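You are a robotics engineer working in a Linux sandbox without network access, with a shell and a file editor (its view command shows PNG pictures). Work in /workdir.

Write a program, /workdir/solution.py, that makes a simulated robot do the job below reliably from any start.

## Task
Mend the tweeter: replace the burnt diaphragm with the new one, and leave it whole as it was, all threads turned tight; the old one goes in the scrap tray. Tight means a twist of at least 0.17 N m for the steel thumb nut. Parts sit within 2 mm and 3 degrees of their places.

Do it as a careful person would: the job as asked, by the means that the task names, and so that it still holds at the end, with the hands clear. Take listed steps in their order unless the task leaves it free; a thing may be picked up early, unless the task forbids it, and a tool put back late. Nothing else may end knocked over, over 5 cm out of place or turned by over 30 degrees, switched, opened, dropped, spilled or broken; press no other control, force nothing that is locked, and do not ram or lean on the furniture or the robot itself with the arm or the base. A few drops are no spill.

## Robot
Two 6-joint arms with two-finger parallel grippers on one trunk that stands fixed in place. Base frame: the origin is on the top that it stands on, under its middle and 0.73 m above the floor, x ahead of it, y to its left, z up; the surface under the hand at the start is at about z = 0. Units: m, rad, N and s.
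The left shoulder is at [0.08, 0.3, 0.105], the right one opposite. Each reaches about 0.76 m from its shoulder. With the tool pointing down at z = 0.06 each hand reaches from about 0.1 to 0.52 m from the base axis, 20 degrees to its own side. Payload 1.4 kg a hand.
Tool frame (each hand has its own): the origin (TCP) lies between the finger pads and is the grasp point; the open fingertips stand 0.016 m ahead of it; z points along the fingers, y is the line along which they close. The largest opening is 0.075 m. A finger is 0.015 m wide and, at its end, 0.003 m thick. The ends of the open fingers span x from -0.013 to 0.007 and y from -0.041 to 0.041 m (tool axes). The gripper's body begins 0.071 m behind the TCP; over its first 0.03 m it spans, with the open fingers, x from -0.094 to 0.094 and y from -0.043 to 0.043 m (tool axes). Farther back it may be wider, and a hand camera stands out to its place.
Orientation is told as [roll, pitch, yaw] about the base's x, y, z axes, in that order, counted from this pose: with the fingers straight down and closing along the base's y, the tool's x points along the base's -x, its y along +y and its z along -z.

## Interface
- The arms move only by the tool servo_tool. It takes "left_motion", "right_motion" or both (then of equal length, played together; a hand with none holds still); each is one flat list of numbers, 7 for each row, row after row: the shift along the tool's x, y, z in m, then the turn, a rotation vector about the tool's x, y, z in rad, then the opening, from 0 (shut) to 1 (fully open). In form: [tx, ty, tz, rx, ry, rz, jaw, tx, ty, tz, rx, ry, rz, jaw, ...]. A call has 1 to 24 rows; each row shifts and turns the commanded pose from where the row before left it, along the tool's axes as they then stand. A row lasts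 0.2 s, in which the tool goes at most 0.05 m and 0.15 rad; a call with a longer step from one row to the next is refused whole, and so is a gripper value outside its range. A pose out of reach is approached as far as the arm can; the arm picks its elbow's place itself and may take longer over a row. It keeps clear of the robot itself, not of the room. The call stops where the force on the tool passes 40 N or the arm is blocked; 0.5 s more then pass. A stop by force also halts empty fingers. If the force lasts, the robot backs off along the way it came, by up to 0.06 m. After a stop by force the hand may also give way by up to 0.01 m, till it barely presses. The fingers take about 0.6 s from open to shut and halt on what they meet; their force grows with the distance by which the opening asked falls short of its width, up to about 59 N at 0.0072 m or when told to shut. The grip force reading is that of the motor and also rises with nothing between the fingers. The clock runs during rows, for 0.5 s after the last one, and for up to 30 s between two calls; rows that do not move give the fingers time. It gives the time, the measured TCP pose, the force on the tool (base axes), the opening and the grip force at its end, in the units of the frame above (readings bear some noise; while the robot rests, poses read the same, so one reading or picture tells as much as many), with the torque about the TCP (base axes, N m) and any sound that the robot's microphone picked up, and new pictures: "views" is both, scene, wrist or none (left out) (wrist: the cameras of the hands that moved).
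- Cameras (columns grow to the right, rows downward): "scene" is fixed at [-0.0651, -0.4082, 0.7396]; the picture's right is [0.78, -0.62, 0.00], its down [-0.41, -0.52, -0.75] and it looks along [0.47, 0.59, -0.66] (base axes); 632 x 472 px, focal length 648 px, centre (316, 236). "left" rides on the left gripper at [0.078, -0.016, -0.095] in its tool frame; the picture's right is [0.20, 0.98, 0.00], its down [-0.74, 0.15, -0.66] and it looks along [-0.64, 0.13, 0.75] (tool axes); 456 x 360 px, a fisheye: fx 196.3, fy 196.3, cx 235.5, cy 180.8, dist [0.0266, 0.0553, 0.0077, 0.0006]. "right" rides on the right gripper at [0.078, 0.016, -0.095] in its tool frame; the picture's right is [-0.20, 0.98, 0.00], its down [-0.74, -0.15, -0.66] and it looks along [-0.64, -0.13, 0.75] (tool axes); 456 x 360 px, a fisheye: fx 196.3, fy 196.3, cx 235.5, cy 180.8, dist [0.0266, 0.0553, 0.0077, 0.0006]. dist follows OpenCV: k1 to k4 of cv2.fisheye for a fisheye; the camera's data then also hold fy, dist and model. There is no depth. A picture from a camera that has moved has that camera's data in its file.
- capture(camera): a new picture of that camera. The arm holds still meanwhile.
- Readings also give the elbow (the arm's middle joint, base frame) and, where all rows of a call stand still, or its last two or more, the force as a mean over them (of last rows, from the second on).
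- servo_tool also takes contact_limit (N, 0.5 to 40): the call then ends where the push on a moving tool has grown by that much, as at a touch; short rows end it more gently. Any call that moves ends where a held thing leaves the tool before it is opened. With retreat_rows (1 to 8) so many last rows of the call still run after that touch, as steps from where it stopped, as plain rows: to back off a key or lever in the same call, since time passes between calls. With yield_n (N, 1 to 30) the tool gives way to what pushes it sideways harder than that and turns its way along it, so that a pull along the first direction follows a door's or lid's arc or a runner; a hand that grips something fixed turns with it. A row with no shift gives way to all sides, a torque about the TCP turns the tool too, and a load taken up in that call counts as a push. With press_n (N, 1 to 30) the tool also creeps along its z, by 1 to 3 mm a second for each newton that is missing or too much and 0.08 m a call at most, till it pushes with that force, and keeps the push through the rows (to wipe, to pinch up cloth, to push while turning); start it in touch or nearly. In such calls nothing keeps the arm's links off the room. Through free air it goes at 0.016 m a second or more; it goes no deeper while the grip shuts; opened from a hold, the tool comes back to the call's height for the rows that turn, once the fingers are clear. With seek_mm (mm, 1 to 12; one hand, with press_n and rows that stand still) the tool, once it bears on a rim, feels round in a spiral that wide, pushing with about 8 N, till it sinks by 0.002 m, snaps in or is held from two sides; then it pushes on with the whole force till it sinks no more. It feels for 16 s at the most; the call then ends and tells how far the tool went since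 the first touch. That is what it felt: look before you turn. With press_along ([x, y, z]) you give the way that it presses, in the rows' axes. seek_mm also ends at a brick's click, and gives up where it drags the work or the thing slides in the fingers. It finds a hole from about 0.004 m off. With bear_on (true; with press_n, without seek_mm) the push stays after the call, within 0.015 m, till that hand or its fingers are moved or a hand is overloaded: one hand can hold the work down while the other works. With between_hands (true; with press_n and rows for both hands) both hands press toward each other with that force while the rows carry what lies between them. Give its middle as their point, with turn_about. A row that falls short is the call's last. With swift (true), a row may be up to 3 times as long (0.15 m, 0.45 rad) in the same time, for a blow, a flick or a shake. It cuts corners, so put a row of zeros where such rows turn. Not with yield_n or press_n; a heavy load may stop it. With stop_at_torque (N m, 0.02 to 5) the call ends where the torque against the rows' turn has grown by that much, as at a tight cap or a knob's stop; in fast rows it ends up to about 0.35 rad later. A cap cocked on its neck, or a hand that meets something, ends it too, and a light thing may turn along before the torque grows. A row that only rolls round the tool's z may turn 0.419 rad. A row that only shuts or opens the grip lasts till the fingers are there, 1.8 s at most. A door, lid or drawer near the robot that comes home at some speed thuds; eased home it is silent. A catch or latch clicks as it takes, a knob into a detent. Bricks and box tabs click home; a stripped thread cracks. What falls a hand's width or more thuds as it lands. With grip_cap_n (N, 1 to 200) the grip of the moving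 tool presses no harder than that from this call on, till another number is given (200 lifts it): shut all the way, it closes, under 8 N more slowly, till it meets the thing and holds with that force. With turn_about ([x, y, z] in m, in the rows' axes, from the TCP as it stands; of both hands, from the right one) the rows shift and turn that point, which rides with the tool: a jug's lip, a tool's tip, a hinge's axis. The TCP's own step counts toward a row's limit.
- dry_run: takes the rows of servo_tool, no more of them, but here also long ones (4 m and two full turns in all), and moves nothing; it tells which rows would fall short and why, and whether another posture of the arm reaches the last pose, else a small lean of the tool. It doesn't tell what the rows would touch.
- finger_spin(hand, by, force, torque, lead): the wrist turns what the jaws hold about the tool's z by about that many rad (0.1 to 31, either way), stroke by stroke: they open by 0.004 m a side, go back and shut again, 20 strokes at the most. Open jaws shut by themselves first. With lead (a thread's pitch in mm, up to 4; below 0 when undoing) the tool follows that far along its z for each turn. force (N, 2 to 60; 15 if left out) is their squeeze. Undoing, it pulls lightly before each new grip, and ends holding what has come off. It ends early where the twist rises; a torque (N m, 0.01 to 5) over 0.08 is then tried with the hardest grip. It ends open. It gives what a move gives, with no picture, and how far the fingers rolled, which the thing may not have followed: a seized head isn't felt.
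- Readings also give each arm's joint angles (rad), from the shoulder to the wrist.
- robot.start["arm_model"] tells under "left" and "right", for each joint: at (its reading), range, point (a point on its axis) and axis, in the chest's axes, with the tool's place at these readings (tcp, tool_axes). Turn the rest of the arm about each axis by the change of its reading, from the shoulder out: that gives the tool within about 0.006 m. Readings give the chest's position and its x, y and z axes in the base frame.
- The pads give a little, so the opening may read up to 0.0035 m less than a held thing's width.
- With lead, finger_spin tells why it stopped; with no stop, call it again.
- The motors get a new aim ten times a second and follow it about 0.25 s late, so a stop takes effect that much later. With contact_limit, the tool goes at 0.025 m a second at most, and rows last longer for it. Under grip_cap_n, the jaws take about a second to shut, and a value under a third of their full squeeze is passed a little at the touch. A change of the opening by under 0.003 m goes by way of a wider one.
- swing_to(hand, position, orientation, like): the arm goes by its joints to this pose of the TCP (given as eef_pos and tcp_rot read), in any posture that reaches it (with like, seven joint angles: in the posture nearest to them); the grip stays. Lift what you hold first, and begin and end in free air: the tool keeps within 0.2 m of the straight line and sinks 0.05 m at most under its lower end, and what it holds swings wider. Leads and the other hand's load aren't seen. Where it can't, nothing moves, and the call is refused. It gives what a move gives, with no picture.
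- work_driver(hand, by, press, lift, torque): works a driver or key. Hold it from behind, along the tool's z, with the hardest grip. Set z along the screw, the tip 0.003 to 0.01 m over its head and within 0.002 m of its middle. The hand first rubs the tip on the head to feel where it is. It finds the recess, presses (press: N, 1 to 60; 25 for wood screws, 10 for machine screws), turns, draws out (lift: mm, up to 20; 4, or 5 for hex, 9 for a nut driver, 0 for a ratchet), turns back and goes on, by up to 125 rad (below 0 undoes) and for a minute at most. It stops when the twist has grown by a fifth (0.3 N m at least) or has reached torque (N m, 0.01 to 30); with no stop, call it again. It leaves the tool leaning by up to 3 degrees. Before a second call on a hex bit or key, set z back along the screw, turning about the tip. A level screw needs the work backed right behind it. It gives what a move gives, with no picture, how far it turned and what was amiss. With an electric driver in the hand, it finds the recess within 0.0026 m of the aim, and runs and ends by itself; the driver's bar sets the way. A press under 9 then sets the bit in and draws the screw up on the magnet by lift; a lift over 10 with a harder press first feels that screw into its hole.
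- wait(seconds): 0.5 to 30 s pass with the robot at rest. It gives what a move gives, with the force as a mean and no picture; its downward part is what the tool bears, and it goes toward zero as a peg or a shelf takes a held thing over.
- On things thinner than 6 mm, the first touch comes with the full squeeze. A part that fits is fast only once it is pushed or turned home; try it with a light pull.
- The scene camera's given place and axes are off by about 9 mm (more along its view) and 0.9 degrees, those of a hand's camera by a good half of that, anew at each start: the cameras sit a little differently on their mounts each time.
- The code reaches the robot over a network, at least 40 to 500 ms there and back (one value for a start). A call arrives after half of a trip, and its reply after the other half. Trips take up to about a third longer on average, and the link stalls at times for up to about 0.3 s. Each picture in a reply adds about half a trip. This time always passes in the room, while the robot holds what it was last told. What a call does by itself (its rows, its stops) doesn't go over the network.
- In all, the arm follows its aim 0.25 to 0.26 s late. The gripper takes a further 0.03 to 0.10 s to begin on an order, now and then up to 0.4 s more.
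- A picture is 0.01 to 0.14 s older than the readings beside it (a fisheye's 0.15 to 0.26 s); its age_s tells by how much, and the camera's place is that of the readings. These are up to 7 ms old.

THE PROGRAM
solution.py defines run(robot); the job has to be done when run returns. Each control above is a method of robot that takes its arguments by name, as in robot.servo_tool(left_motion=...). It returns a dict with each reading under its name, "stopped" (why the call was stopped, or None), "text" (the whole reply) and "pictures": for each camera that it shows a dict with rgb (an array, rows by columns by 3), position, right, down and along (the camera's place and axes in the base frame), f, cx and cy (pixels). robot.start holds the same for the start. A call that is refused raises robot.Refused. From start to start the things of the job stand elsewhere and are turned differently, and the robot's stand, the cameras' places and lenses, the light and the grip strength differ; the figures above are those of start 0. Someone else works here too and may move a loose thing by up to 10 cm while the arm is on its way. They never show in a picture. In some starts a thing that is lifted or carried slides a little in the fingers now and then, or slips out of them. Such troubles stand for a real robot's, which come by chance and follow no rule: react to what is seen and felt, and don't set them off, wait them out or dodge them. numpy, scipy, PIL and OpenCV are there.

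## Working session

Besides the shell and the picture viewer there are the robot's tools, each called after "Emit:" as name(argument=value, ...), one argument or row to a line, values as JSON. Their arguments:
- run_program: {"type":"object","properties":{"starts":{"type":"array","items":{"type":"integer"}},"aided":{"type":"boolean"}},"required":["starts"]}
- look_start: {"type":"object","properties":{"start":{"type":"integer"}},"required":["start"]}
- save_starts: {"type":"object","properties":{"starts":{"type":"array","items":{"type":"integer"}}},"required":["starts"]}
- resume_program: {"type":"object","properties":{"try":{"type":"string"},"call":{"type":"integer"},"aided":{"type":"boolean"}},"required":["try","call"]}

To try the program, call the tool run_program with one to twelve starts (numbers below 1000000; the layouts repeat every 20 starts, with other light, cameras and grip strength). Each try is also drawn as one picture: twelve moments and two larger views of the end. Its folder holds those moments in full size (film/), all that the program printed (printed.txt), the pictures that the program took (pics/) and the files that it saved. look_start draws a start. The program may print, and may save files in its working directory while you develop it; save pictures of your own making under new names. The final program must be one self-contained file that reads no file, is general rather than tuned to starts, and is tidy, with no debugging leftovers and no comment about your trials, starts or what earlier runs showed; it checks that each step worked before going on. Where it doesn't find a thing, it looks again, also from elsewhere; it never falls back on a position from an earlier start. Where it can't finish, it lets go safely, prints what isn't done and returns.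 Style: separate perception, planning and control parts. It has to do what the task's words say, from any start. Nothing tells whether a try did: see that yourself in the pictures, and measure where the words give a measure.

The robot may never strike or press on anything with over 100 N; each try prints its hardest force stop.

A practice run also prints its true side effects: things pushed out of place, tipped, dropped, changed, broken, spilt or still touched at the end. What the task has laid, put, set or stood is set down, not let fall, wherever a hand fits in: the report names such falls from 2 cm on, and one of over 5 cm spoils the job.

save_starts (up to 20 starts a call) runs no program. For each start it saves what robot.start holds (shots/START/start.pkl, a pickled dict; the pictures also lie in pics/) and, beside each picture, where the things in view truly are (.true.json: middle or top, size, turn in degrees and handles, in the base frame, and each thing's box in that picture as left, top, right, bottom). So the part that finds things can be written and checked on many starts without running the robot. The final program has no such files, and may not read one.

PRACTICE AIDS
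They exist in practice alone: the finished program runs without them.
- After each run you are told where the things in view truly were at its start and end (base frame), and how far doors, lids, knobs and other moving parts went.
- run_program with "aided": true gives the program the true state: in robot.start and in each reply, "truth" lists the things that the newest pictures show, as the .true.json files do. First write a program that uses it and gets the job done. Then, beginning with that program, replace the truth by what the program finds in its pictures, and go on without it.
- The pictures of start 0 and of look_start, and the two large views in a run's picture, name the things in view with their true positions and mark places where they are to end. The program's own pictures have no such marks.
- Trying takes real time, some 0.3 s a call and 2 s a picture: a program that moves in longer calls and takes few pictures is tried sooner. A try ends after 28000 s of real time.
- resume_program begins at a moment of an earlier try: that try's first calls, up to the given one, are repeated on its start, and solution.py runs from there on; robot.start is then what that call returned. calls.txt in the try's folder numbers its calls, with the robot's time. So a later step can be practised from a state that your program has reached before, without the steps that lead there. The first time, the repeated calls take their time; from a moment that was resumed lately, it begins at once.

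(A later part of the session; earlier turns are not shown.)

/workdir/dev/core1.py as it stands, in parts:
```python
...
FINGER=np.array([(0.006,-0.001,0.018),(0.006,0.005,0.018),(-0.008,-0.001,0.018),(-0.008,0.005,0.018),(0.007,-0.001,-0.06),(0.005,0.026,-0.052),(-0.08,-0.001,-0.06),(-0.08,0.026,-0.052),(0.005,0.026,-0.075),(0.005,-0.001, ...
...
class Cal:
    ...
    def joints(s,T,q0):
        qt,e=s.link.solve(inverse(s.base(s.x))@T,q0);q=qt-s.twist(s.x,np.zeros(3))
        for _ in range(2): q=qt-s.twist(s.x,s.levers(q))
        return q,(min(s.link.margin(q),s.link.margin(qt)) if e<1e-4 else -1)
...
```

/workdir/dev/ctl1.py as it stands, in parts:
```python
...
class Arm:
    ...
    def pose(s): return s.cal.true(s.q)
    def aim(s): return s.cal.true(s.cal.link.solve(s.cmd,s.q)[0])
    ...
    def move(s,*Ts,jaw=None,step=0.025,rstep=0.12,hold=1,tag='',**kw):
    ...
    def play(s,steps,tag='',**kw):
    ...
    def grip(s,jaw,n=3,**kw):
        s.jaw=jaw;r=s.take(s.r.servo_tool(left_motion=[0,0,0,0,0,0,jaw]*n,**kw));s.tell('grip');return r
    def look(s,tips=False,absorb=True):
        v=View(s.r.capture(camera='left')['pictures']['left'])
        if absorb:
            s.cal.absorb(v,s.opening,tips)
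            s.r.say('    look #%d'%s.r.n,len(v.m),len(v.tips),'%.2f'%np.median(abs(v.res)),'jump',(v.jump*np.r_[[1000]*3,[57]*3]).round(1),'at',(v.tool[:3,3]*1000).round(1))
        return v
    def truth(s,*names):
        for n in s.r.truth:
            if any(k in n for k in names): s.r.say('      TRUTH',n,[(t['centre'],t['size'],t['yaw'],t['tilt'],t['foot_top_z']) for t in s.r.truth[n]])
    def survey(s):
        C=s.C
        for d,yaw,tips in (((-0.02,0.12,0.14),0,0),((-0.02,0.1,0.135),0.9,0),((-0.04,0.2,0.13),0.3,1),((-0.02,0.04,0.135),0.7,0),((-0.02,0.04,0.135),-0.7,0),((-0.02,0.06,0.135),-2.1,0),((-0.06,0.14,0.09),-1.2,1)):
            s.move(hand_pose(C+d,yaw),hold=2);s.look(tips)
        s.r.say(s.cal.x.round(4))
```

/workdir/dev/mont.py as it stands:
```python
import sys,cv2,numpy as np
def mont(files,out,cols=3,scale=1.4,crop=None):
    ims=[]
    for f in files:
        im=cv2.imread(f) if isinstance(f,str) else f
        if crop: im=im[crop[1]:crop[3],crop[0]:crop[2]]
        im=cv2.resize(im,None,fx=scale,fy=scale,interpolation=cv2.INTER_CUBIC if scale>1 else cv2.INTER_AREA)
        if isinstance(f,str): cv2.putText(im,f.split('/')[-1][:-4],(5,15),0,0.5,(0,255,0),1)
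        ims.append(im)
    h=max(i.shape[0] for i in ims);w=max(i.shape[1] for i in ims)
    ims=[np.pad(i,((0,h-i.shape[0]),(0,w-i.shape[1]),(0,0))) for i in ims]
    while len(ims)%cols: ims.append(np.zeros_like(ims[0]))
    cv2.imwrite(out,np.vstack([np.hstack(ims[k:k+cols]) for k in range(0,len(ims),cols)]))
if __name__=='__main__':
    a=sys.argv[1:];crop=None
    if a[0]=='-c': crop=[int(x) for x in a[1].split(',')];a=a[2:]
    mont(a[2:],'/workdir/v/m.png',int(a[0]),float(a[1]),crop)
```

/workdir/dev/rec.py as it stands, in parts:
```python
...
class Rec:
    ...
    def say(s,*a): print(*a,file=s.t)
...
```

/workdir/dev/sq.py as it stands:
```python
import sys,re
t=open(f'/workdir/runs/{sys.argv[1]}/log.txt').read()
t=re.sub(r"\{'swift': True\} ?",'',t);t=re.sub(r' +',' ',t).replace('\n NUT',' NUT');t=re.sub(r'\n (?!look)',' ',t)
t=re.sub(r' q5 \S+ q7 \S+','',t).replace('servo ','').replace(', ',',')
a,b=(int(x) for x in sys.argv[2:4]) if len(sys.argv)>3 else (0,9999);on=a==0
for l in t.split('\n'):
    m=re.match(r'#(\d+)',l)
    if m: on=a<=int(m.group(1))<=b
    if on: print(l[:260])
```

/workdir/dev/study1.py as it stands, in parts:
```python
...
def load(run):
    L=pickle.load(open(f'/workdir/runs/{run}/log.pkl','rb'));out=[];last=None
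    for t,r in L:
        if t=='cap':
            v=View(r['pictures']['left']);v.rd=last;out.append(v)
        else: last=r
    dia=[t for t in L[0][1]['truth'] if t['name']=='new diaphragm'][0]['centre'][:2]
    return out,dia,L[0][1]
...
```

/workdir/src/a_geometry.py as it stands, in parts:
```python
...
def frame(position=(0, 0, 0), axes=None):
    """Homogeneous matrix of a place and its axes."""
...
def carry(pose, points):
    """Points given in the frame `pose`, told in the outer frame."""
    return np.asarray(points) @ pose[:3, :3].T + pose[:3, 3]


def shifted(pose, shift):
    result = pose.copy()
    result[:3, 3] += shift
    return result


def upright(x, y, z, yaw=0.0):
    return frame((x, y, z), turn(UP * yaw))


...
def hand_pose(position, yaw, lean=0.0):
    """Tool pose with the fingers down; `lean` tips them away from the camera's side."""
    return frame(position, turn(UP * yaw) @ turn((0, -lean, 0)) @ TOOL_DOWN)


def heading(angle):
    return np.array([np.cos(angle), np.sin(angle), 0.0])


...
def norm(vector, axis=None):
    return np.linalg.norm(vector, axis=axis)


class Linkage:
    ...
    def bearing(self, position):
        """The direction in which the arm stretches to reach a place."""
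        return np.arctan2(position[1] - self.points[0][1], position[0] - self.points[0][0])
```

View /workdir/v/m.png

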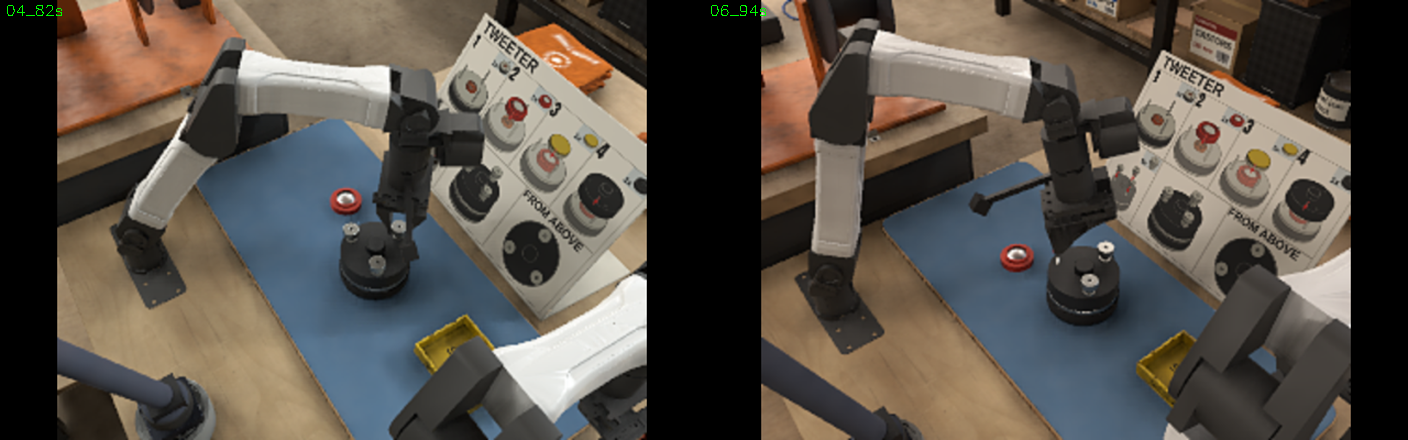

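```bash
cd /workdir; cat > dev/ctl2.py <<'E'
from ctl1 import *
LEAN=0.22;OPEN=0.036/0.075;SHUT=0.0215/0.075
def hand_points(o):
    P=[]
    for s in (1,-1):
        F=(FINGER+[0,o/2,0])*[1,s,1]
        for i in range(len(F)):
            for j in range(i): P+=list(np.linspace(F[i],F[j],6))
    P+=[(x,y,-0.066) for x in np.linspace(-0.094,0.01,7) for y in np.linspace(-0.06,0.06,7)]
    P+=[(0.078+x,-0.016+y,-0.08) for x in (-0.02,0,0.02) for y in (-0.02,0.02)]
    return np.array(P)
def clearance(T,o,obst):
    P=carry(T,hand_points(o));return min(np.maximum(norm(P[:,:2]-c[:2],1)-r,P[:,2]-top).min() for c,r,top in obst)
def H(p,yaw,lean=LEAN,off=0.002): return hand_pose(p,yaw,lean)@frame((off,0,0))
class Job:
    def __init__(s,robot):
        s.r=robot;s.a=Arm(robot);s.C=s.a.C
        d=robot.truth.get('new diaphragm')
        s.obst=[(s.C,0.057,0.103)]
    def thing(s,name,near=None):
        T=s.r.truth[name];t=T[0] if near is None else min(T,key=lambda t:norm(np.array(t['centre'][:2])-near[:2]))
        s.r.say('      NUT' if 'nut' in name else '      '+name,t['centre'],t['yaw'],t['tilt'],t['foot_top_z']);return t
    def span(s,N,z):
        a=s.a;b=a.cal.link.bearing(N);out=[]
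        for sg in (-1,1):
            q=a.cal.joints(H(N+UP*z,b),a.cal.link.home)[0];r=0
            while True:
                q,m=a.cal.joints(H(N+UP*z,b+sg*(r+0.05)),q)
                if m<0.07: break
                r+=0.05
            out.append(b+sg*r)
        return out
    def arc(s,N,z0,z1,y0,y1,jaw,rs=0.42):
        n=int(max(1,np.ceil(abs(y1-y0)/rs)));return [(H(N+UP*(z0+(z1-z0)*i/n),y0+(y1-y0)*i/n),jaw) for i in range(1,n+1)]
    def onto(s,N,z=0.097):
        a=s.a;b=a.cal.link.bearing(N);A=a.aim();A[2,3]=max(A[2,3],0.128)
        a.move(A,H(N+UP*0.128,b),jaw=OPEN);a.look();a.move(H(N+UP*(z+0.002),b),step=0.012);a.look();return b
    def unscrew(s,N):
        a=s.a;y=b=s.onto(N);z=0.097;lo,hi=s.span(N,0.112);total=0
        for k in range(24):
            dz=0.0008*(hi-lo)/6.283;total+=hi-lo
            st=([(H(N+UP*z,y),SHUT),(None,OPEN)] if k else [])+s.arc(N,z,z,y,lo,OPEN)+[(None,OPEN),(None,SHUT)]+s.arc(N,z,z+dz,lo,hi,SHUT)
            test=total>5.3*6.283
            if test: st[-1]=(shifted(st[-1][0],UP*0.009),SHUT);st[-2]=(shifted(st[-2][0],UP*0.004),SHUT)
            a.play(st,swift=True,tag='stroke');z+=dz;y=hi;s.thing('steel thumb nut',N)
            if test and a.pose()[2,3]>z+0.002:
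                a.play([(H(N+UP*(z+0.013),y),SHUT),(None,SHUT)],tag='pull')
                if a.pose()[2,3]>z+0.008: break
        s.r.say('FREE after',total/6.283,z)
        a.move(H(N+UP*(z+0.024),y),H(N+UP*(z+0.024),b),rstep=0.14);a.look();s.thing('steel thumb nut',N)
    def spot(s,r,z,o,lean=LEAN):
        best=None
        for x in np.arange(0.205+r,0.5-r,0.01):
            for y in np.arange(0.0,0.42-r,0.01):
                P=np.array([x,y,0]);g=min(norm(P[:2]-c[:2])-r-rr for c,rr,t in s.obst)
                if g<0.03: continue
                cost=norm(P-s.C)
                if best and cost>best[0]: continue
                b=s.a.cal.link.bearing(P)
                if clearance(H(P+UP*z,b,lean),o,s.obst)>0.02: best=(cost,P,b)
        return best[1:]
    def park_nut(s):
        a=s.a;P,b=s.spot(0.013,0.03,0.036);s.r.say('SPOT',P)
        a.move(H(P+UP*0.125,b),H(P+UP*0.046,b));a.look();s.thing('steel thumb nut',P)
        a.move(H(P+UP*0.029,b),step=0.005);s.thing('steel thumb nut',P)
        a.grip(OPEN,2);a.move(H(P+UP*0.07,b));a.look();s.thing('steel thumb nut',P)
        s.obst.append((P,0.013,0.036));a.cal.others.append((upright(*P),0.013,0.011,0.036));return P
E
cat > solution.py <<'E'
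import sys,os; sys.path.insert(0,'/workdir/dev')
from ctl2 import *
def torque_test(j,N,ask,cap):
    a=j.a;r=j.r;b=j.onto(N);z=0.097;G=ask/0.075;y=b
    a.grip(G,3)
    def steps(y,d,n,tag):
        for k in range(n):
            y+=d;a.play([(H(N+UP*z,y),G),(None,G),(None,G)],tag=tag);j.thing('steel thumb nut',N)
        return y
    y=steps(y,0.03,8,'undo');a.play(j.arc(N,z,z,y,b+0.9,G,0.14));y=b+0.9;j.thing('steel thumb nut',N)
    a.play(j.arc(N,z,z,y,b+0.25,G,0.14));y=b+0.25;j.thing('steel thumb nut',N)
    y=steps(y,-0.04,18,'do');a.look()
    y=steps(y,0.04,14,'undo')
    a.play(j.arc(N,z,z,y,b+0.9,G,0.14));j.thing('steel thumb nut',N)
    for tq in cap:
        P=a.aim();y=np.arctan2(-P[0,1],P[1,1])
        a.play(j.arc(N,z,z,y,b-1.3,G,0.07),stop_at_torque=tq,tag='tq');j.thing('steel thumb nut',N)
        if not a.last['stopped']: break
    a.look()
def run(robot):
    robot=Rec(robot);j=Job(robot);a=j.a;a.survey()
    no=int(os.getcwd().split('start')[-1]);C=j.C
    if no in (2,3):
        return torque_test(j,C+0.043*heading({2:2.0944,3:0}[no]),{2:0.0215,3:0.017}[no],(0.1,0.2,0.3,0.45,0.7))
    j.obst.append((np.array(robot.truth['new diaphragm'][0]['centre']),0.028,0.029))
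    for ang in (2.0944,-2.0944,0):
        j.unscrew(C+0.043*heading(ang));j.park_nut();a.cal.others.pop(0)
    b=a.cal.link.bearing(C);A=a.aim();A[2,3]=0.125
    a.move(A,H(C+UP*0.125,b,0.25),jaw=0.045/0.075);a.look()
    for dy in (0.8,-0.8,0): a.move(H(C+UP*0.125,b+dy,0.25));a.look()
    a.move(H(C+UP*0.090,b,0.25),step=0.012);a.look()
    a.grip(0.02/0.075,3);j.thing('rear cover');a.look()
    for z in (0.095,0.105,0.12,0.14):
        a.move(H(C+UP*z,b,0.25),step=0.006);j.thing('rear cover');a.look()
    P,b=j.spot(0.055,0.05,0.045,0.25);robot.say('SPOT',P)
    a.move(H(P+UP*0.14,b,0.25));a.look();j.thing('rear cover')
    a.move(H(P+UP*0.065,b,0.25));a.look();j.thing('rear cover')
    a.move(H(P+UP*0.051,b,0.25),step=0.005);j.thing('rear cover')
    a.grip(0.045/0.075,2);a.move(H(P+UP*0.09,b,0.25));a.look();j.thing('rear cover')
    a.cal.outline=a.cal.outline[:180];a.cal.drums=[(0.056,0.017,0.038),(0.052,0.038,0.047),(0.03,0.047,0.07)];a.cal.others.append((upright(*P),0.055,0.011,0.04))
    b=a.cal.link.bearing(C)
    a.move(H(P+UP*0.125,b,0.25),jaw=1.0)
    for d,yaw in (((0,0,0.125),b),((0,0,0.11),b+1.2),((0,0,0.11),b-1.2),((0.03,0,0.11),0)):
        a.move(H(C+d,yaw,0.22));a.look()
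    robot.capture(camera='scene');a.truth('')
E
```

```text
(no output)
```

Emit:
run_program(
  starts=[0,2,3,6],
  aided=true,
)

```text
start 0: the program ran to its end; ended at 327 s after 125 calls; force stops 0; side effects: none; picture: runs/007_start0/film.png
truly, at the start (base frame, m): new diaphragm middle [0.337, 0.199, 0.02], turned 57.0 degrees; rear cover middle [0.367, 0.065, 0.069], turned -90.0 degrees; steel thumb nut middle [0.41, 0.065, 0.089], turned -90.0 degrees; steel thumb nut middle [0.346, 0.102, 0.089], turned -90.0 degrees; steel thumb nut middle [0.346, 0.028, 0.089], turned -90.0 degrees; scrap tray top [0.387, -0.145, 0.015], turned -90.0 degrees; scrap tray middle [0.387, -0.145, 0.023], turned -90.0 degrees; horn tweeter magnet middle [0.367, 0.065, 0.049], turned -90.0 degrees; repair board middle [0.357, 0.065, 0.006], turned -90.0 degrees; tweeter leaflet middle [0.643, 0.049, 0.133], turned -91.0 degrees; flight case left latch middle [0.488, -0.617, -0.015], turned to 0.0 degrees (shut 0.0, open 70.0); cable reeler crank middle [0.306, 0.68, 0.312], turned to 0.0 degrees (shut 0.0, open 360.0)
truly, at the end (base frame, m): new diaphragm middle [0.337, 0.199, 0.02], turned 58.0 degrees; yellow damper cap middle [0.367, 0.065, 0.065], turned -90.0 degrees; rear cover middle [0.408, 0.288, 0.033], turned -54.0 degrees; steel thumb nut middle [0.484, 0.155, 0.024], turned -74.0 degrees; steel thumb nut middle [0.431, 0.188, 0.024], turned -92.0 degrees; steel thumb nut middle [0.24, 0.01, 0.024], turned -145.0 degrees; burnt diaphragm middle [0.367, 0.065, 0.056], turned -90.0 degrees; scrap tray top [0.387, -0.145, 0.015], turned -90.0 degrees; horn tweeter magnet middle [0.367, 0.065, 0.049], turned -90.0 degrees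; repair board middle [0.357, 0.065, 0.006], turned -90.0 degrees; scrap tray middle [0.387, -0.145, 0.023], turned -90.0 degrees; tweeter leaflet middle [0.643, 0.049, 0.133], turned -91.0 degrees; flight case left latch middle [0.488, -0.617, -0.015], turned to 0.0 degrees (shut 0.0, open 70.0)
truly, parts that move: flight case left latch turns from 0 (shut) to 70 (open) degrees: 0 at the start, 0 to 0 on the way, 0 at the end; cable reeler crank turns from 0 (shut) to 360 (open) degrees: 0 at the start, 0 to 0 on the way, 0 at the end

start 2: the program ran to its end; ended at 94 s after 67 calls; force stops 0; side effects: hd nut1 is still touched; picture: runs/007_start2/film.png
truly, at the start (base frame, m): new diaphragm middle [0.379, 0.266, 0.02], turned -56.0 degrees; rear cover middle [0.367, 0.065, 0.069], turned -90.0 degrees; steel thumb nut middle [0.41, 0.065, 0.089], turned -90.0 degrees; steel thumb nut middle [0.346, 0.102, 0.089], turned -90.0 degrees; steel thumb nut middle [0.346, 0.028, 0.089], turned -90.0 degrees; scrap tray top [0.387, -0.145, 0.015], turned -90.0 degrees; scrap tray middle [0.387, -0.145, 0.023], turned -90.0 degrees; horn tweeter magnet middle [0.367, 0.065, 0.049], turned -90.0 degrees; repair board middle [0.357, 0.065, 0.006], turned -90.0 degrees; tweeter leaflet middle [0.636, 0.164, 0.133], turned -91.0 degrees; flight case left latch middle [0.488, -0.617, -0.015], turned to 0.0 degrees (shut 0.0, open 70.0); cable reeler crank middle [0.306, 0.68, 0.312], turned to 0.0 degrees (shut 0.0, open 360.0)
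truly, at the end (base frame, m): new diaphragm middle [0.379, 0.266, 0.02], turned -56.0 degrees; rear cover middle [0.367, 0.065, 0.069], turned -90.0 degrees; steel thumb nut middle [0.41, 0.065, 0.089], turned -90.0 degrees; steel thumb nut middle [0.346, 0.102, 0.089], turned -109.0 degrees; steel thumb nut middle [0.345, 0.028, 0.089], turned -90.0 degrees; scrap tray top [0.387, -0.145, 0.015], turned -90.0 degrees; horn tweeter magnet middle [0.367, 0.065, 0.049], turned -90.0 degrees; repair board middle [0.357, 0.065, 0.006], turned -90.0 degrees; scrap tray middle [0.387, -0.145, 0.023], turned -90.0 degrees; tweeter leaflet middle [0.636, 0.164, 0.133], turned -91.0 degrees; flight case left latch middle [0.488, -0.617, -0.015], turned to 0.0 degrees (shut 0.0, open 70.0)
truly, parts that move: flight case left latch turns from 0 (shut) to 70 (open) degrees: 0 at the start, 0 to 0 on the way, 0 at the end; cable reeler crank turns from 0 (shut) to 360 (open) degrees: 0 at the start, 0 to 0 on the way, 0 at the end

start 3: the program ran to its end; ended at 116 s after 69 calls; force stops 0; side effects: hd nut0 is still touched; picture: runs/007_start3/film.png
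truly, at the start (base frame, m): new diaphragm middle [0.323, 0.304, 0.02], turned -152.0 degrees; rear cover middle [0.367, 0.065, 0.069], turned -90.0 degrees; steel thumb nut middle [0.41, 0.065, 0.089], turned -90.0 degrees; steel thumb nut middle [0.346, 0.102, 0.089], turned -90.0 degrees; steel thumb nut middle [0.346, 0.028, 0.089], turned -90.0 degrees; scrap tray top [0.387, -0.145, 0.015], turned -90.0 degrees; scrap tray middle [0.387, -0.145, 0.023], turned -90.0 degrees; horn tweeter magnet middle [0.367, 0.065, 0.049], turned -90.0 degrees; repair board middle [0.357, 0.065, 0.006], turned -90.0 degrees; flight case left latch middle [0.488, -0.617, -0.015], turned to 0.0 degrees (shut 0.0, open 70.0); tweeter leaflet middle [0.65, 0.032, 0.133], turned -86.0 degrees; cable reeler crank middle [0.306, 0.68, 0.312], turned to 0.0 degrees (shut 0.0, open 360.0)
truly, at the end (base frame, m): new diaphragm middle [0.323, 0.304, 0.02], turned -152.0 degrees; rear cover middle [0.367, 0.065, 0.069], turned -90.0 degrees; steel thumb nut middle [0.41, 0.065, 0.089], turned -134.0 degrees; steel thumb nut middle [0.346, 0.102, 0.089], turned -90.0 degrees; steel thumb nut middle [0.345, 0.028, 0.089], turned -90.0 degrees; scrap tray top [0.387, -0.145, 0.015], turned -90.0 degrees; horn tweeter magnet middle [0.367, 0.065, 0.049], turned -90.0 degrees; repair board middle [0.357, 0.065, 0.006], turned -90.0 degrees; scrap tray middle [0.387, -0.145, 0.023], turned -90.0 degrees; tweeter leaflet middle [0.65, 0.032, 0.133], turned -86.0 degrees; flight case left latch middle [0.488, -0.617, -0.015], turned to 0.0 degrees (shut 0.0, open 70.0); column kit board middle [0.197, 0.047, -0.263], turned -90.0 degrees
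truly, parts that move: flight case left latch turns from 0 (shut) to 70 (open) degrees: 0 at the start, 0 to 0 on the way, 0 at the end; cable reeler crank turns from 0 (shut) to 360 (open) degrees: 0 at the start, 0 to 0 on the way, 0 at the end

start 6: the program ran to its end; ended at 345 s after 127 calls; force stops 0; side effects: none; picture: runs/007_start6/film.png
truly, at the start (base frame, m): new diaphragm middle [0.341, 0.202, 0.02], turned -81.0 degrees; rear cover middle [0.367, 0.065, 0.069], turned -90.0 degrees; steel thumb nut middle [0.41, 0.065, 0.089], turned -90.0 degrees; steel thumb nut middle [0.346, 0.102, 0.089], turned -90.0 degrees; steel thumb nut middle [0.346, 0.028, 0.089], turned -90.0 degrees; scrap tray top [0.387, -0.145, 0.015], turned -90.0 degrees; scrap tray middle [0.387, -0.145, 0.023], turned -90.0 degrees; horn tweeter magnet middle [0.367, 0.065, 0.049], turned -90.0 degrees; repair board middle [0.357, 0.065, 0.006], turned -90.0 degrees; tweeter leaflet middle [0.649, 0.128, 0.133], turned -89.0 degrees; flight case left latch middle [0.488, -0.617, -0.015], turned to 0.0 degrees (shut 0.0, open 70.0); cable reeler crank middle [0.306, 0.68, 0.312], turned to 0.0 degrees (shut 0.0, open 360.0)
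truly, at the end (base frame, m): new diaphragm middle [0.341, 0.202, 0.02], turned -80.0 degrees; yellow damper cap middle [0.367, 0.065, 0.065], turned -90.0 degrees; rear cover middle [0.417, 0.294, 0.033], turned -53.0 degrees; steel thumb nut middle [0.481, 0.16, 0.024], turned -19.0 degrees; steel thumb nut middle [0.43, 0.189, 0.024], turned -123.0 degrees; steel thumb nut middle [0.24, 0.009, 0.024], turned -19.0 degrees; burnt diaphragm middle [0.367, 0.065, 0.056], turned -90.0 degrees; scrap tray top [0.387, -0.145, 0.015], turned -90.0 degrees; horn tweeter magnet middle [0.367, 0.065, 0.049], turned -90.0 degrees; repair board middle [0.357, 0.065, 0.006], turned -90.0 degrees; scrap tray middle [0.387, -0.145, 0.023], turned -90.0 degrees; tweeter leaflet middle [0.649, 0.128, 0.133], turned -89.0 degrees; flight case left latch middle [0.488, -0.617, -0.015], turned to 0.0 degrees (shut 0.0, open 70.0)
truly, parts that move: flight case left latch turns from 0 (shut) to 70 (open) degrees: 0 at the start, 0 to 0 on the way, 0 at the end; cable reeler crank turns from 0 (shut) to 360 (open) degrees: 0 at the start, 0 to 0 on the way, 0 at the end
```

```bash
cd /workdir; cat > dev/tq.py <<'E'
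import sys,re
t=open(f'/workdir/runs/{sys.argv[1]}/log.txt').read()
for m in re.finditer(r'#(\d+) servo (\{.*?\})? ?t\S+ w\d+ o(\S+) g(\S+) F\[(.*?)\] T\[(.*?)\](.*)\n +(\w*) at \[(.*?)\] tilt.*? yaw (\S+) lag.*\n +NUT \[.*?\] (\S+)',t):
    print(m[1],m[2] or '',m[8],'g',m[4],'Tz',m[6].split(', ')[2],'yaw %.1f'%(float(m[10])*57.3),'nut',m[11],' '.join(m[9].split()[:2]),m[7][:60].strip(),end=' | ' if not m[2] else '\n')
print()
E
python3 dev/tq.py 007_start2; python3 dev/tq.py 007_start3; python3 dev/sq.py 007_start0 98 130 | cut -c1-240; grep FREE runs/007_start{0,6}/log.txt
```

```text
20  undo g 16.0 Tz -0.09 yaw -33.8 nut -89.0 343.5 103.9  | 21  undo g 15.6 Tz -0.08 yaw -32.1 nut -87.0 343.6 104.  | 22  undo g 15.7 Tz -0.05 yaw -30.4 nut -86.0 343.6 104.  | 23  undo g 15.2 Tz -0.06 yaw -28.6 nut -84.0 343.6 103.8  | 24  undo g 15.7 Tz -0.1 yaw -26.9 nut -82.0 343.6 103.9  | 25  undo g 15.4 Tz -0.04 yaw -25.2 nut -80.0 343.4 103.5  | 26  undo g 15.4 Tz -0.07 yaw -23.5 nut -79.0 343.4 103.7  | 27  undo g 15.3 Tz -0.09 yaw -21.2 nut -76.0 343.4 103.6  | 28   g 15.7 Tz -0.07 yaw 16.0 nut -39.0 343.4 102.6  | 29   g 15.1 Tz 0.09 yaw -20.1 nut -74.0 343. 103.2  | 30  do g 15.5 Tz 0.04 yaw -22.3 nut -76.0 343.1 103.4  | 31  do g 15.6 Tz 0.09 yaw -24.1 nut -78.0 343.1 103.4  | 32  do g 15.1 Tz 0.04 yaw -26.4 nut -81.0 343.1 103.4  | 33  do g 14.8 Tz 0.07 yaw -28.6 nut -83.0 343.3 103.6  | 34  do g 15.7 Tz 0.09 yaw -30.9 nut -85.0 343.2 103.5  | 35  do g 15.5 Tz 0.07 yaw -33.2 nut -87.0 343.5 104.  | 36  do g 15.1 Tz 0.06 yaw -35.5 nut -89.0 343.4 104.  | 37  do g 14.8 Tz 0.08 yaw -37.8 nut -90.0 343.7 104.2  | 38  do g 14.1 Tz 0.06 yaw -40.1 nut -90.0 344.1 104.3  | 39  do g 12.8 Tz 0.04 yaw -42.4 nut -90.0 344.4 104.2  | 40  do g 14.0 Tz 0.06 yaw -44.7 nut -92.0 344.4 104.1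  | 41  do g 13.5 Tz 0.08 yaw -47.0 nut -94.0 344.6 104.2  | 42  do g 13.7 Tz 0.08 yaw -49.3 nut -95.0 344.3 103.8  | 43  do g 14.1 Tz 0.13 yaw -51.6 nut -97.0 344.4 103.7  | 44  do g 13.3 Tz 0.15 yaw -53.9 nut -99.0 344.4 103.7  | 45  do g 13.6 Tz 0.12 yaw -55.6 nut -101.0 344.4 103.6  | 46  do g 13.5 Tz 0.1 yaw -57.9 nut -103.0 344.6 103.6  | 47  do g 13.8 Tz 0.17 yaw -60.2 nut -104.0 344.5 103.6  | 49  undo g 13.5 Tz -0.02 yaw -59.6 nut -104.0 344.8 103.7  | 50  undo g 13.2 Tz -0.15 yaw -58.4 nut -104.0 345.3 104.3  | 51  undo g 13.3 Tz -0.17 yaw -56.2 nut -102.0 345.2 104.1  | 52  undo g 14.2 Tz -0.09 yaw -53.9 nut -100.0 345.2 104.1  | 53  undo g 13.7 Tz -0.09 yaw -51.0 nut -97.0 345. 103.8  | 54  undo g 13.4 Tz -0.09 yaw -49.3 nut -95.0 344.8 103.6  | 55  undo g 13.4 Tz -0.08 yaw -46.4 nut -92.0 344.8 103.3  | 56  undo g 13.4 Tz -0.07 yaw -44.1 nut -90.0 344.8 103.5  | 57  undo g 13.7 Tz -0.06 yaw -41.8 nut -88.0 344.9 103.5  | 58  undo g 13.4 Tz -0.05 yaw -39.5 nut -86.0 344.8 103.5  | 59  undo g 13.9 Tz -0.03 yaw -37.2 nut -83.0 345.3 104.1  | 60  undo g 13.7 Tz -0.1 yaw -35.0 nut -81.0 345. 103.8  | 61  undo g 13.3 Tz -0.1 yaw -32.1 nut -78.0 345.2 103.9  | 62  undo g 13.6 Tz -0.06 yaw -29.8 nut -76.0 345.2 103.8  | 63   g 14.0 Tz -0.08 yaw 16.6 nut -30.0 345.5 103.8  | 64 {'stop_at_torque': 0.1} tq g 13.1 Tz -0.02 yaw -50.4 nut -96.0 345. 103.5 stopped in row 18 (left hand): the torque grew by the amoun
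65 {'stop_at_torque': 0.2} tq g 13.3 Tz -0.07 yaw -62.5 nut -106.0 345.1 104. stopped in row 4 (left hand): the torque grew by the amount
66 {'stop_at_torque': 0.3} tq g 16.0 Tz 0.15 yaw -107.2 nut -109.0 346.5 107.1 

20  undo g 54.5 Tz -0.08 yaw -32.7 nut -89.0 408. 66.5  | 21  undo g 54.3 Tz -0.06 yaw -30.9 nut -88.0 408.2 66.8  | 22  undo g 54.5 Tz -0.08 yaw -29.2 nut -86.0 407.8 66.4  | 23  undo g 54.4 Tz -0.11 yaw -27.5 nut -84.0 408.1 66.6  | 24  undo g 54.3 Tz -0.09 yaw -25.8 nut -82.0 408.1 66.6  | 25  undo g 53.9 Tz -0.1 yaw -24.1 nut -80.0 407.7 66.1  | 26  undo g 54.1 Tz -0.08 yaw -22.3 nut -79.0 407.8 66.2  | 27  undo g 54.0 Tz -0.06 yaw -20.6 nut -77.0 407.8 66.1  | 28   g 54.5 Tz -0.1 yaw 17.8 nut -39.0 407.7 64.6  | 29   g 54.4 Tz 0.06 yaw -18.9 nut -75.0 407.6 65.8  | 30  do g 54.4 Tz 0.05 yaw -21.2 nut -77.0 407.9 66.3  | 31  do g 54.1 Tz 0.05 yaw -23.5 nut -79.0 408. 66.3  | 32  do g 54.2 Tz 0.06 yaw -25.8 nut -82.0 407.9 66.2  | 33  do g 54.5 Tz 0.08 yaw -28.1 nut -84.0 408.1 66.6  | 34  do g 55.0 Tz 0.07 yaw -30.4 nut -86.0 408.4 66.9  | 35  do g 53.7 Tz 0.08 yaw -32.7 nut -88.0 408.1 66.5  | 36  do g 54.2 Tz 0.1 yaw -35.0 nut -90.0 408.3 66.8  | 37  do g 54.7 Tz 0.13 yaw -36.7 nut -92.0 408.3 66.8  | 38  do g 53.8 Tz 0.1 yaw -39.5 nut -95.0 408.3 67.  | 39  do g 54.0 Tz 0.15 yaw -41.3 nut -97.0 408.3 66.8  | 40  do g 54.5 Tz 0.11 yaw -43.5 nut -99.0 408.4 66.9  | 41  do g 54.0 Tz 0.14 yaw -45.8 nut -101.0 408.4 66.8  | 42  do g 53.8 Tz 0.15 yaw -48.1 nut -103.0 408.4 66.9  | 43  do g 54.3 Tz 0.15 yaw -50.4 nut -105.0 408.4 66.9  | 44  do g 54.5 Tz 0.19 yaw -52.1 nut -107.0 408.5 66.9  | 45  do g 54.9 Tz 0.2 yaw -54.4 nut -109.0 408.5 67.  | 46  do g 54.2 Tz 0.28 yaw -56.7 nut -112.0 408.6 67.  | 47  do g 53.9 Tz 0.32 yaw -58.4 nut -114.0 408.6 66.9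  | 49  undo g 54.4 Tz -0.01 yaw -58.4 nut -114.0 408.7 66.5  | 50  undo g 53.6 Tz -0.22 yaw -57.9 nut -113.0 408.7 66.7  | 51  undo g 53.6 Tz -0.23 yaw -56.2 nut -111.0 408.6 66.6  | 52  undo g 54.1 Tz -0.21 yaw -53.3 nut -109.0 408.6 66.7  | 53  undo g 54.3 Tz -0.18 yaw -51.0 nut -106.0 408.6 66.5  | 54  undo g 54.3 Tz -0.2 yaw -48.7 nut -104.0 408.5 66.5  | 55  undo g 53.6 Tz -0.13 yaw -46.4 nut -101.0 408.4 66.4  | 56  undo g 54.3 Tz -0.12 yaw -43.5 nut -99.0 408.3 66.3  | 57  undo g 54.5 Tz -0.14 yaw -41.3 nut -97.0 408.3 66.4  | 58  undo g 54.1 Tz -0.12 yaw -39.0 nut -94.0 408.3 66.2  | 59  undo g 54.2 Tz -0.09 yaw -36.7 nut -92.0 408.2 66.2  | 60  undo g 54.1 Tz -0.09 yaw -33.8 nut -89.0 408. 65.9  | 61  undo g 54.0 Tz -0.1 yaw -31.5 nut -87.0 408.2 66.3  | 62  undo g 54.4 Tz -0.07 yaw -29.2 nut -85.0 408.1 66.  | 63   g 53.9 Tz -0.06 yaw 17.2 nut -38.0 407.9 65.2  | 64 {'stop_at_torque': 0.1} tq g 53.9 Tz -0.09 yaw -41.3 nut -96.0 408.4 66.2 stopped in row 16 (left hand): the torque grew by the amoun
65 {'stop_at_torque': 0.2} tq g 54.4 Tz -0.03 yaw -51.0 nut -105.0 408.8 66.9 stopped in row 4 (left hand): the torque grew by the amount
66 {'stop_at_torque': 0.3} tq g 51.6 Tz -0.14 yaw -67.0 nut -113.0 408.5 65.8 stopped in row 7 (left hand): the torque grew by the amount
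67 {'stop_at_torque': 0.45} tq g 51.1 Tz 0.03 yaw -79.1 nut -122.0 408.9 66.1 stopped in row 5 (left hand): the torque grew by the amount
68 {'stop_at_torque': 0.7} tq g 54.9 Tz 0.42 yaw -105.4 nut -134.0 409.8 67.7 

#98 t288.4 w4 o0.0289 g50.5 F[-0.5,-0.2,1.4] T[0.18,0.04,0.02]  grip at [367.9 65.3 91.5] tilt [11.4 -8.7] yaw -0.66 lag [-1.9 1. -1.9 -0. 0.2 0.2] rear cover [0.368,0.065,0.069] -90.0 0 [0.047,0.091]
 look #99 157 0 0.15 jump [-0.2 -0.3 0.5 -0. -0.1 -0.1] at [367.4 65. 91.7]
#100 t290.1 w3 o0.0289 g50.3 F[-3.2,2.2,-1.7] T[-0.04,-0.1,-0.01]  at [367.3 65.2 91.8] tilt [11.5 -8.6] yaw -0.66 lag [-1.8 1. 2.7 -0.1 0.3 0.2] rear cover [0.367,0.065,0.069] -90.0 0 [0.047,0.091]
 look #101 157 0 0.14 jump [-0.1 -0.2 0.3 -0. -0.1 -0. ] at [367.4 65. 91.8]
#102 t292.0 w3 o0.0289 g50.3 F[-0.5,1.6,-2.9] T[-0.04,-0.03,0.01]  at [367.4 65.5 97.9] tilt [10.8 -8.2] yaw -0.65 lag [-1.9 0.7 6.8 -0.5 -0.4 0. ] rear cover [0.367,0.066,0.074] -90.0 1 [0.052,0.097]
 look #103 130 0 0.13 jump [-0.1 -0.4 -0. 0. -0. -0.1] at [367.3 65.3 97.3]
#104 t294.0 w3 o0.0289 g50.8 F[-2.6,1.2,-3.6] T[-0.05,-0.07,-0.03]  at [366. 65.5 111.9] tilt [10.5 -8. ] yaw -0.66 lag [-0.5 0.6 7.9 -0.7 -0.7 0.1] rear cover [0.365,0.066,0.089] -90.0 1 [0.066,0.112]
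 look #105 118 0 0.13 jump [ 0.1 0.3 -0.1 0. 0. 0. ] at [366. 66.1 112. ]
#106 t296.4 w2 o0.0289 g50.5 F[-1.3,1.9,-2.3] T[-0.02,-0.03,-0.01]  at [365.9 66.3 132.1] tilt [10.6 -8. ] yaw -0.65 lag [-0.4 -0.1 7.7 -0.6 -0.7 0.1] rear cover [0.365,0.066,0.109] -90.0 1 [0.086,0.132]
 look #107 121 0 0.12 jump [ 0.3 0.2 -0.1 0. -0. 0. ] at [365.5 66.3 132.1]
SPOT [0.41 0.29 0. ]
#108 t299.8 w4 o0.0289 g50.6 F[-2.2,0.7,-2.1] T[0.0,-0.03,-0.01]  at [407. 287.9 133.7] tilt [13.4 -0.4] yaw -0.03 lag [ 1.2 2.2 6.1 -0.1 -0.8 0.2]
 look #109 91 0 0.07 jump [-0.1 -0.7 0.3 -0.1 -0. -0.1] at [406.8 287.2 134.4] rear cover [0.407,0.286,0.111] -54.0 1 [0.088,0.133]
#110 t302.1 w2 o0.0289 g50.2 F[4.2,-0.6,-2.2] T[-0.05,-0.07,0.06]  at [407.5 288.3 60.7] tilt [13.4 -0.3] yaw -0.03 lag [ 0.6 1.9 4.1 -0.1 -0.8 0.2]
 look #111 80 0 0.15 jump [-0. -0.2 -0.4 -0.1 0. -0. ] at [407.8 289.5 60.3] rear cover [0.407,0.288,0.037] -54.0 1 [0.015,0.06]
#112 t304.2 w3 o0.0289 g50.4 F[2.8,-1.0,5.5] T[0.22,0.06,0.01]  at [407.9 289.1 55.1] tilt [13.5 -0.5] yaw -0.03 lag [ 0.1 1. -4.3 0.1 -0.7 0. ] rear cover [0.408,0.288,0.033] -54.0 0 [0.011,0.055]
#113 t305.5 w3 o0.045 g0.2 F[0.3,-0.6,3.6] T[-0.02,0.12,0.01]  grip at [409.2 286.9 55. ] tilt [14. -0.9] yaw -0.03 lag [-1.2 3.2 -4.4 0.5 -0.2 0.1]
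#114 t306.8 w2 o0.045 g0.1 F[0.3,-0.3,-2.0] T[-0.07,-0.04,0.0]  at [410.2 286.9 82.9] tilt [13.6 -0.8] yaw -0.03 lag [-2.1 3.3 6.8 0.4 -0.6 0.1]
 look #115 91 0 0.09 jump [-0.2 -0.9 -0.4 -0.1 0.1 -0.1] at [410.4 286.9 83.6] rear cover [0.408,0.288,0.033] -54.0 0 [0.011,0.055]
#116 t309.5 w2 o0.0749 g0.1 F[0.7,-0.2,-0.1] T[-0.01,-0.05,0.05]  at [411.3 289.8 122.1] tilt [11.2 -8.3] yaw -0.65 lag [-2.8 1.5 2.4 -0.3 -0.1 -0.2]
#117 t312.5 w3 o0.0749 g0.3 F[-2.4,2.1,-2.4] T[-0.04,-0.02,-0.04]  at [367.6 64. 123.5] tilt [ 9.9 -7.7] yaw -0.66 lag [-2.1 2.2 1. 0.1 0. 0.2]
 look #118 144 0 0.12 jump [ 0.4 0.2 0.3 -0. -0.1 0.1] at [368.5 65.2 124. ]
#119 t316.0 w3 o0.0749 g0.1 F[0.1,0.1,1.7] T[-0.05,-0.01,0.0]  at [368.1 60.5 108.1] tilt [10.9 6. ] yaw 0.54 lag [-2.8 3.5 1.4 0.4 0.2 0.4]
 look #120 164 0 0.17 jump [-0.5 -0.5 -0.3 -0.1 0.1 -0. ] at [367.6 60.1 107.7]
#121 t321.6 w5 o0.0749 g0.0 F[0.5,0.2,0.1] T[0.0,-0.03,0.01]  at [370.7 66.9 108.2] tilt [ -3.4 -11.8] yaw -1.85 lag [-3.1 -0.1 1.4 -0.2 0. -0.5]
 look #122 148 0 0.10 jump [ 0.3 0.5 0.5 0. -0. 0.2] at [370.7 68.3 109. ]
#123 t326.4 w4 o0.0749 g0.0 F[-1.9,0.9,-1.3] T[-0.02,0.01,0.02]  at [396.5 62.2 108.2] tilt [12.7 -0.5] yaw -0.01 lag [-1.4 2.8 1.2 0.4 0.2 0.5]
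 look #124 139 0 0.10 jump [-0.3 -0.8 -0.4 -0. 0. -0.1] at [396.3 61.2 107.2] TRUTH new diaphragm [([0.337,0.199,0.02],[0.056,0.056,0.018],58.0,0,[0.011,0.029])] TRUTH rear cover [([0.408,0.288,0.033],[0.108,0.11,0.044],-54.0,0,[0.011,0.055

runs/007_start0/log.txt:FREE after 6.286805666083084 0.1020294445328665
runs/007_start0/log.txt:FREE after 6.215183829380871 0.1019721470635047
runs/007_start0/log.txt:FREE after 6.310679611650488 0.10204854368932044
runs/007_start6/log.txt:FREE after 6.207225847525072 0.10196578067802012
runs/007_start6/log.txt:FREE after 6.589208976603537 0.10227136718128291
runs/007_start6/log.txt:FREE after 6.461881266910714 0.10216950501352856
```

```bash
cd /workdir; ls runs/007_start0/pics | grep png | tail -24 | tr '\n' ' '; python3 dev/mont.py 3 1.15 $(ls runs/007_start0/pics/*left.png | tail -4) $(ls runs/007_start0/pics/*left.png | tail -6 | head -1) $(ls runs/007_start0/pics/*left.png | tail -14 | head -1)
```

```text
085_left.png 087_left.png 089_left.png 110_left.png 112_left.png 116_left.png 119_left.png 121_left.png 123_left.png 125_left.png 127_left.png 129_left.png 132_left.png 134_left.png 136_left.png 138_left.png 140_left.png 142_left.png 147_left.png 150_left.png 152_left.png 154_left.png 157_left.png 158_scene.png 
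```

View /workdir/v/m.png

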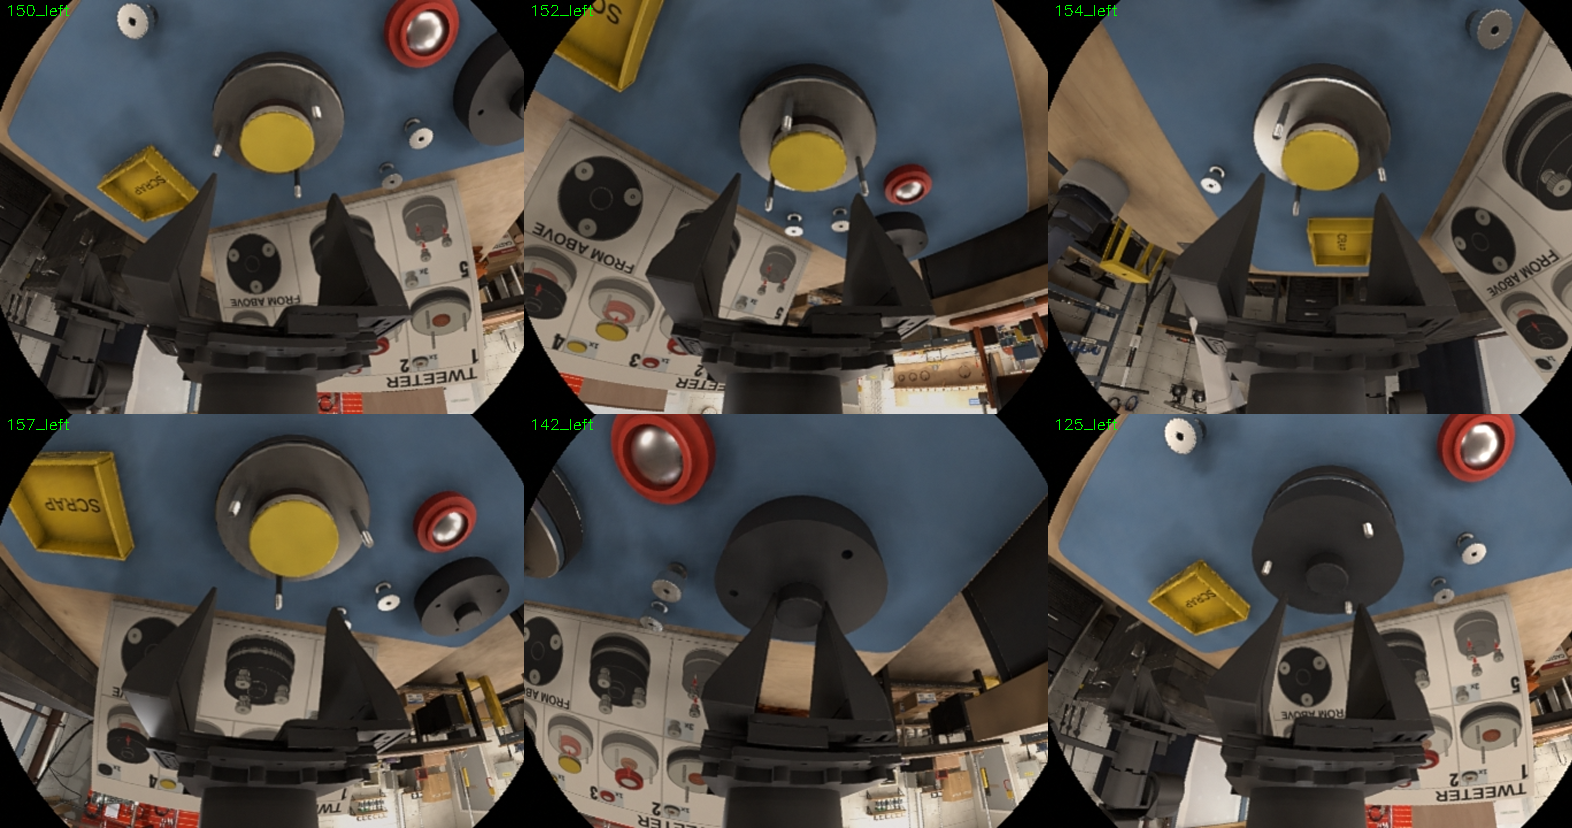

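```bash
cd /workdir; grep TRUTH runs/007_start0/log.txt | grep -E "cap|burnt" | cut -c1-200; python3 - <<'E'
import cv2,numpy as np,sys
sys.path.insert(0,'dev')
from mont import mont
def crop(f,x,y,w,g=1.0):
    im=cv2.imread(f)[y:y+w,x:x+w].astype(float);return cv2.resize((255*(im/255)**g).astype(np.uint8),(520,520),interpolation=cv2.INTER_CUBIC)
p='runs/007_start0/pics/'
mont([crop(p+'152_left.png',175,50,140),crop(p+'157_left.png',180,15,160),crop(p+'142_left.png',160,55,165,0.5),crop(p+'125_left.png',165,40,150,0.5),crop(p+'138_left.png',150,45,180,0.5),crop(p+'142_left.png',65,0,110)],'v/m.png',3,1.0)
E
```

```text
      TRUTH yellow damper cap [([0.367, 0.065, 0.065], [0.055, 0.055, 0.012], -90.0, 0, [0.059, 0.071])]
      TRUTH burnt diaphragm [([0.367, 0.065, 0.056], [0.056, 0.056, 0.018], -90.0, 0, [0.047, 0.065])]
```

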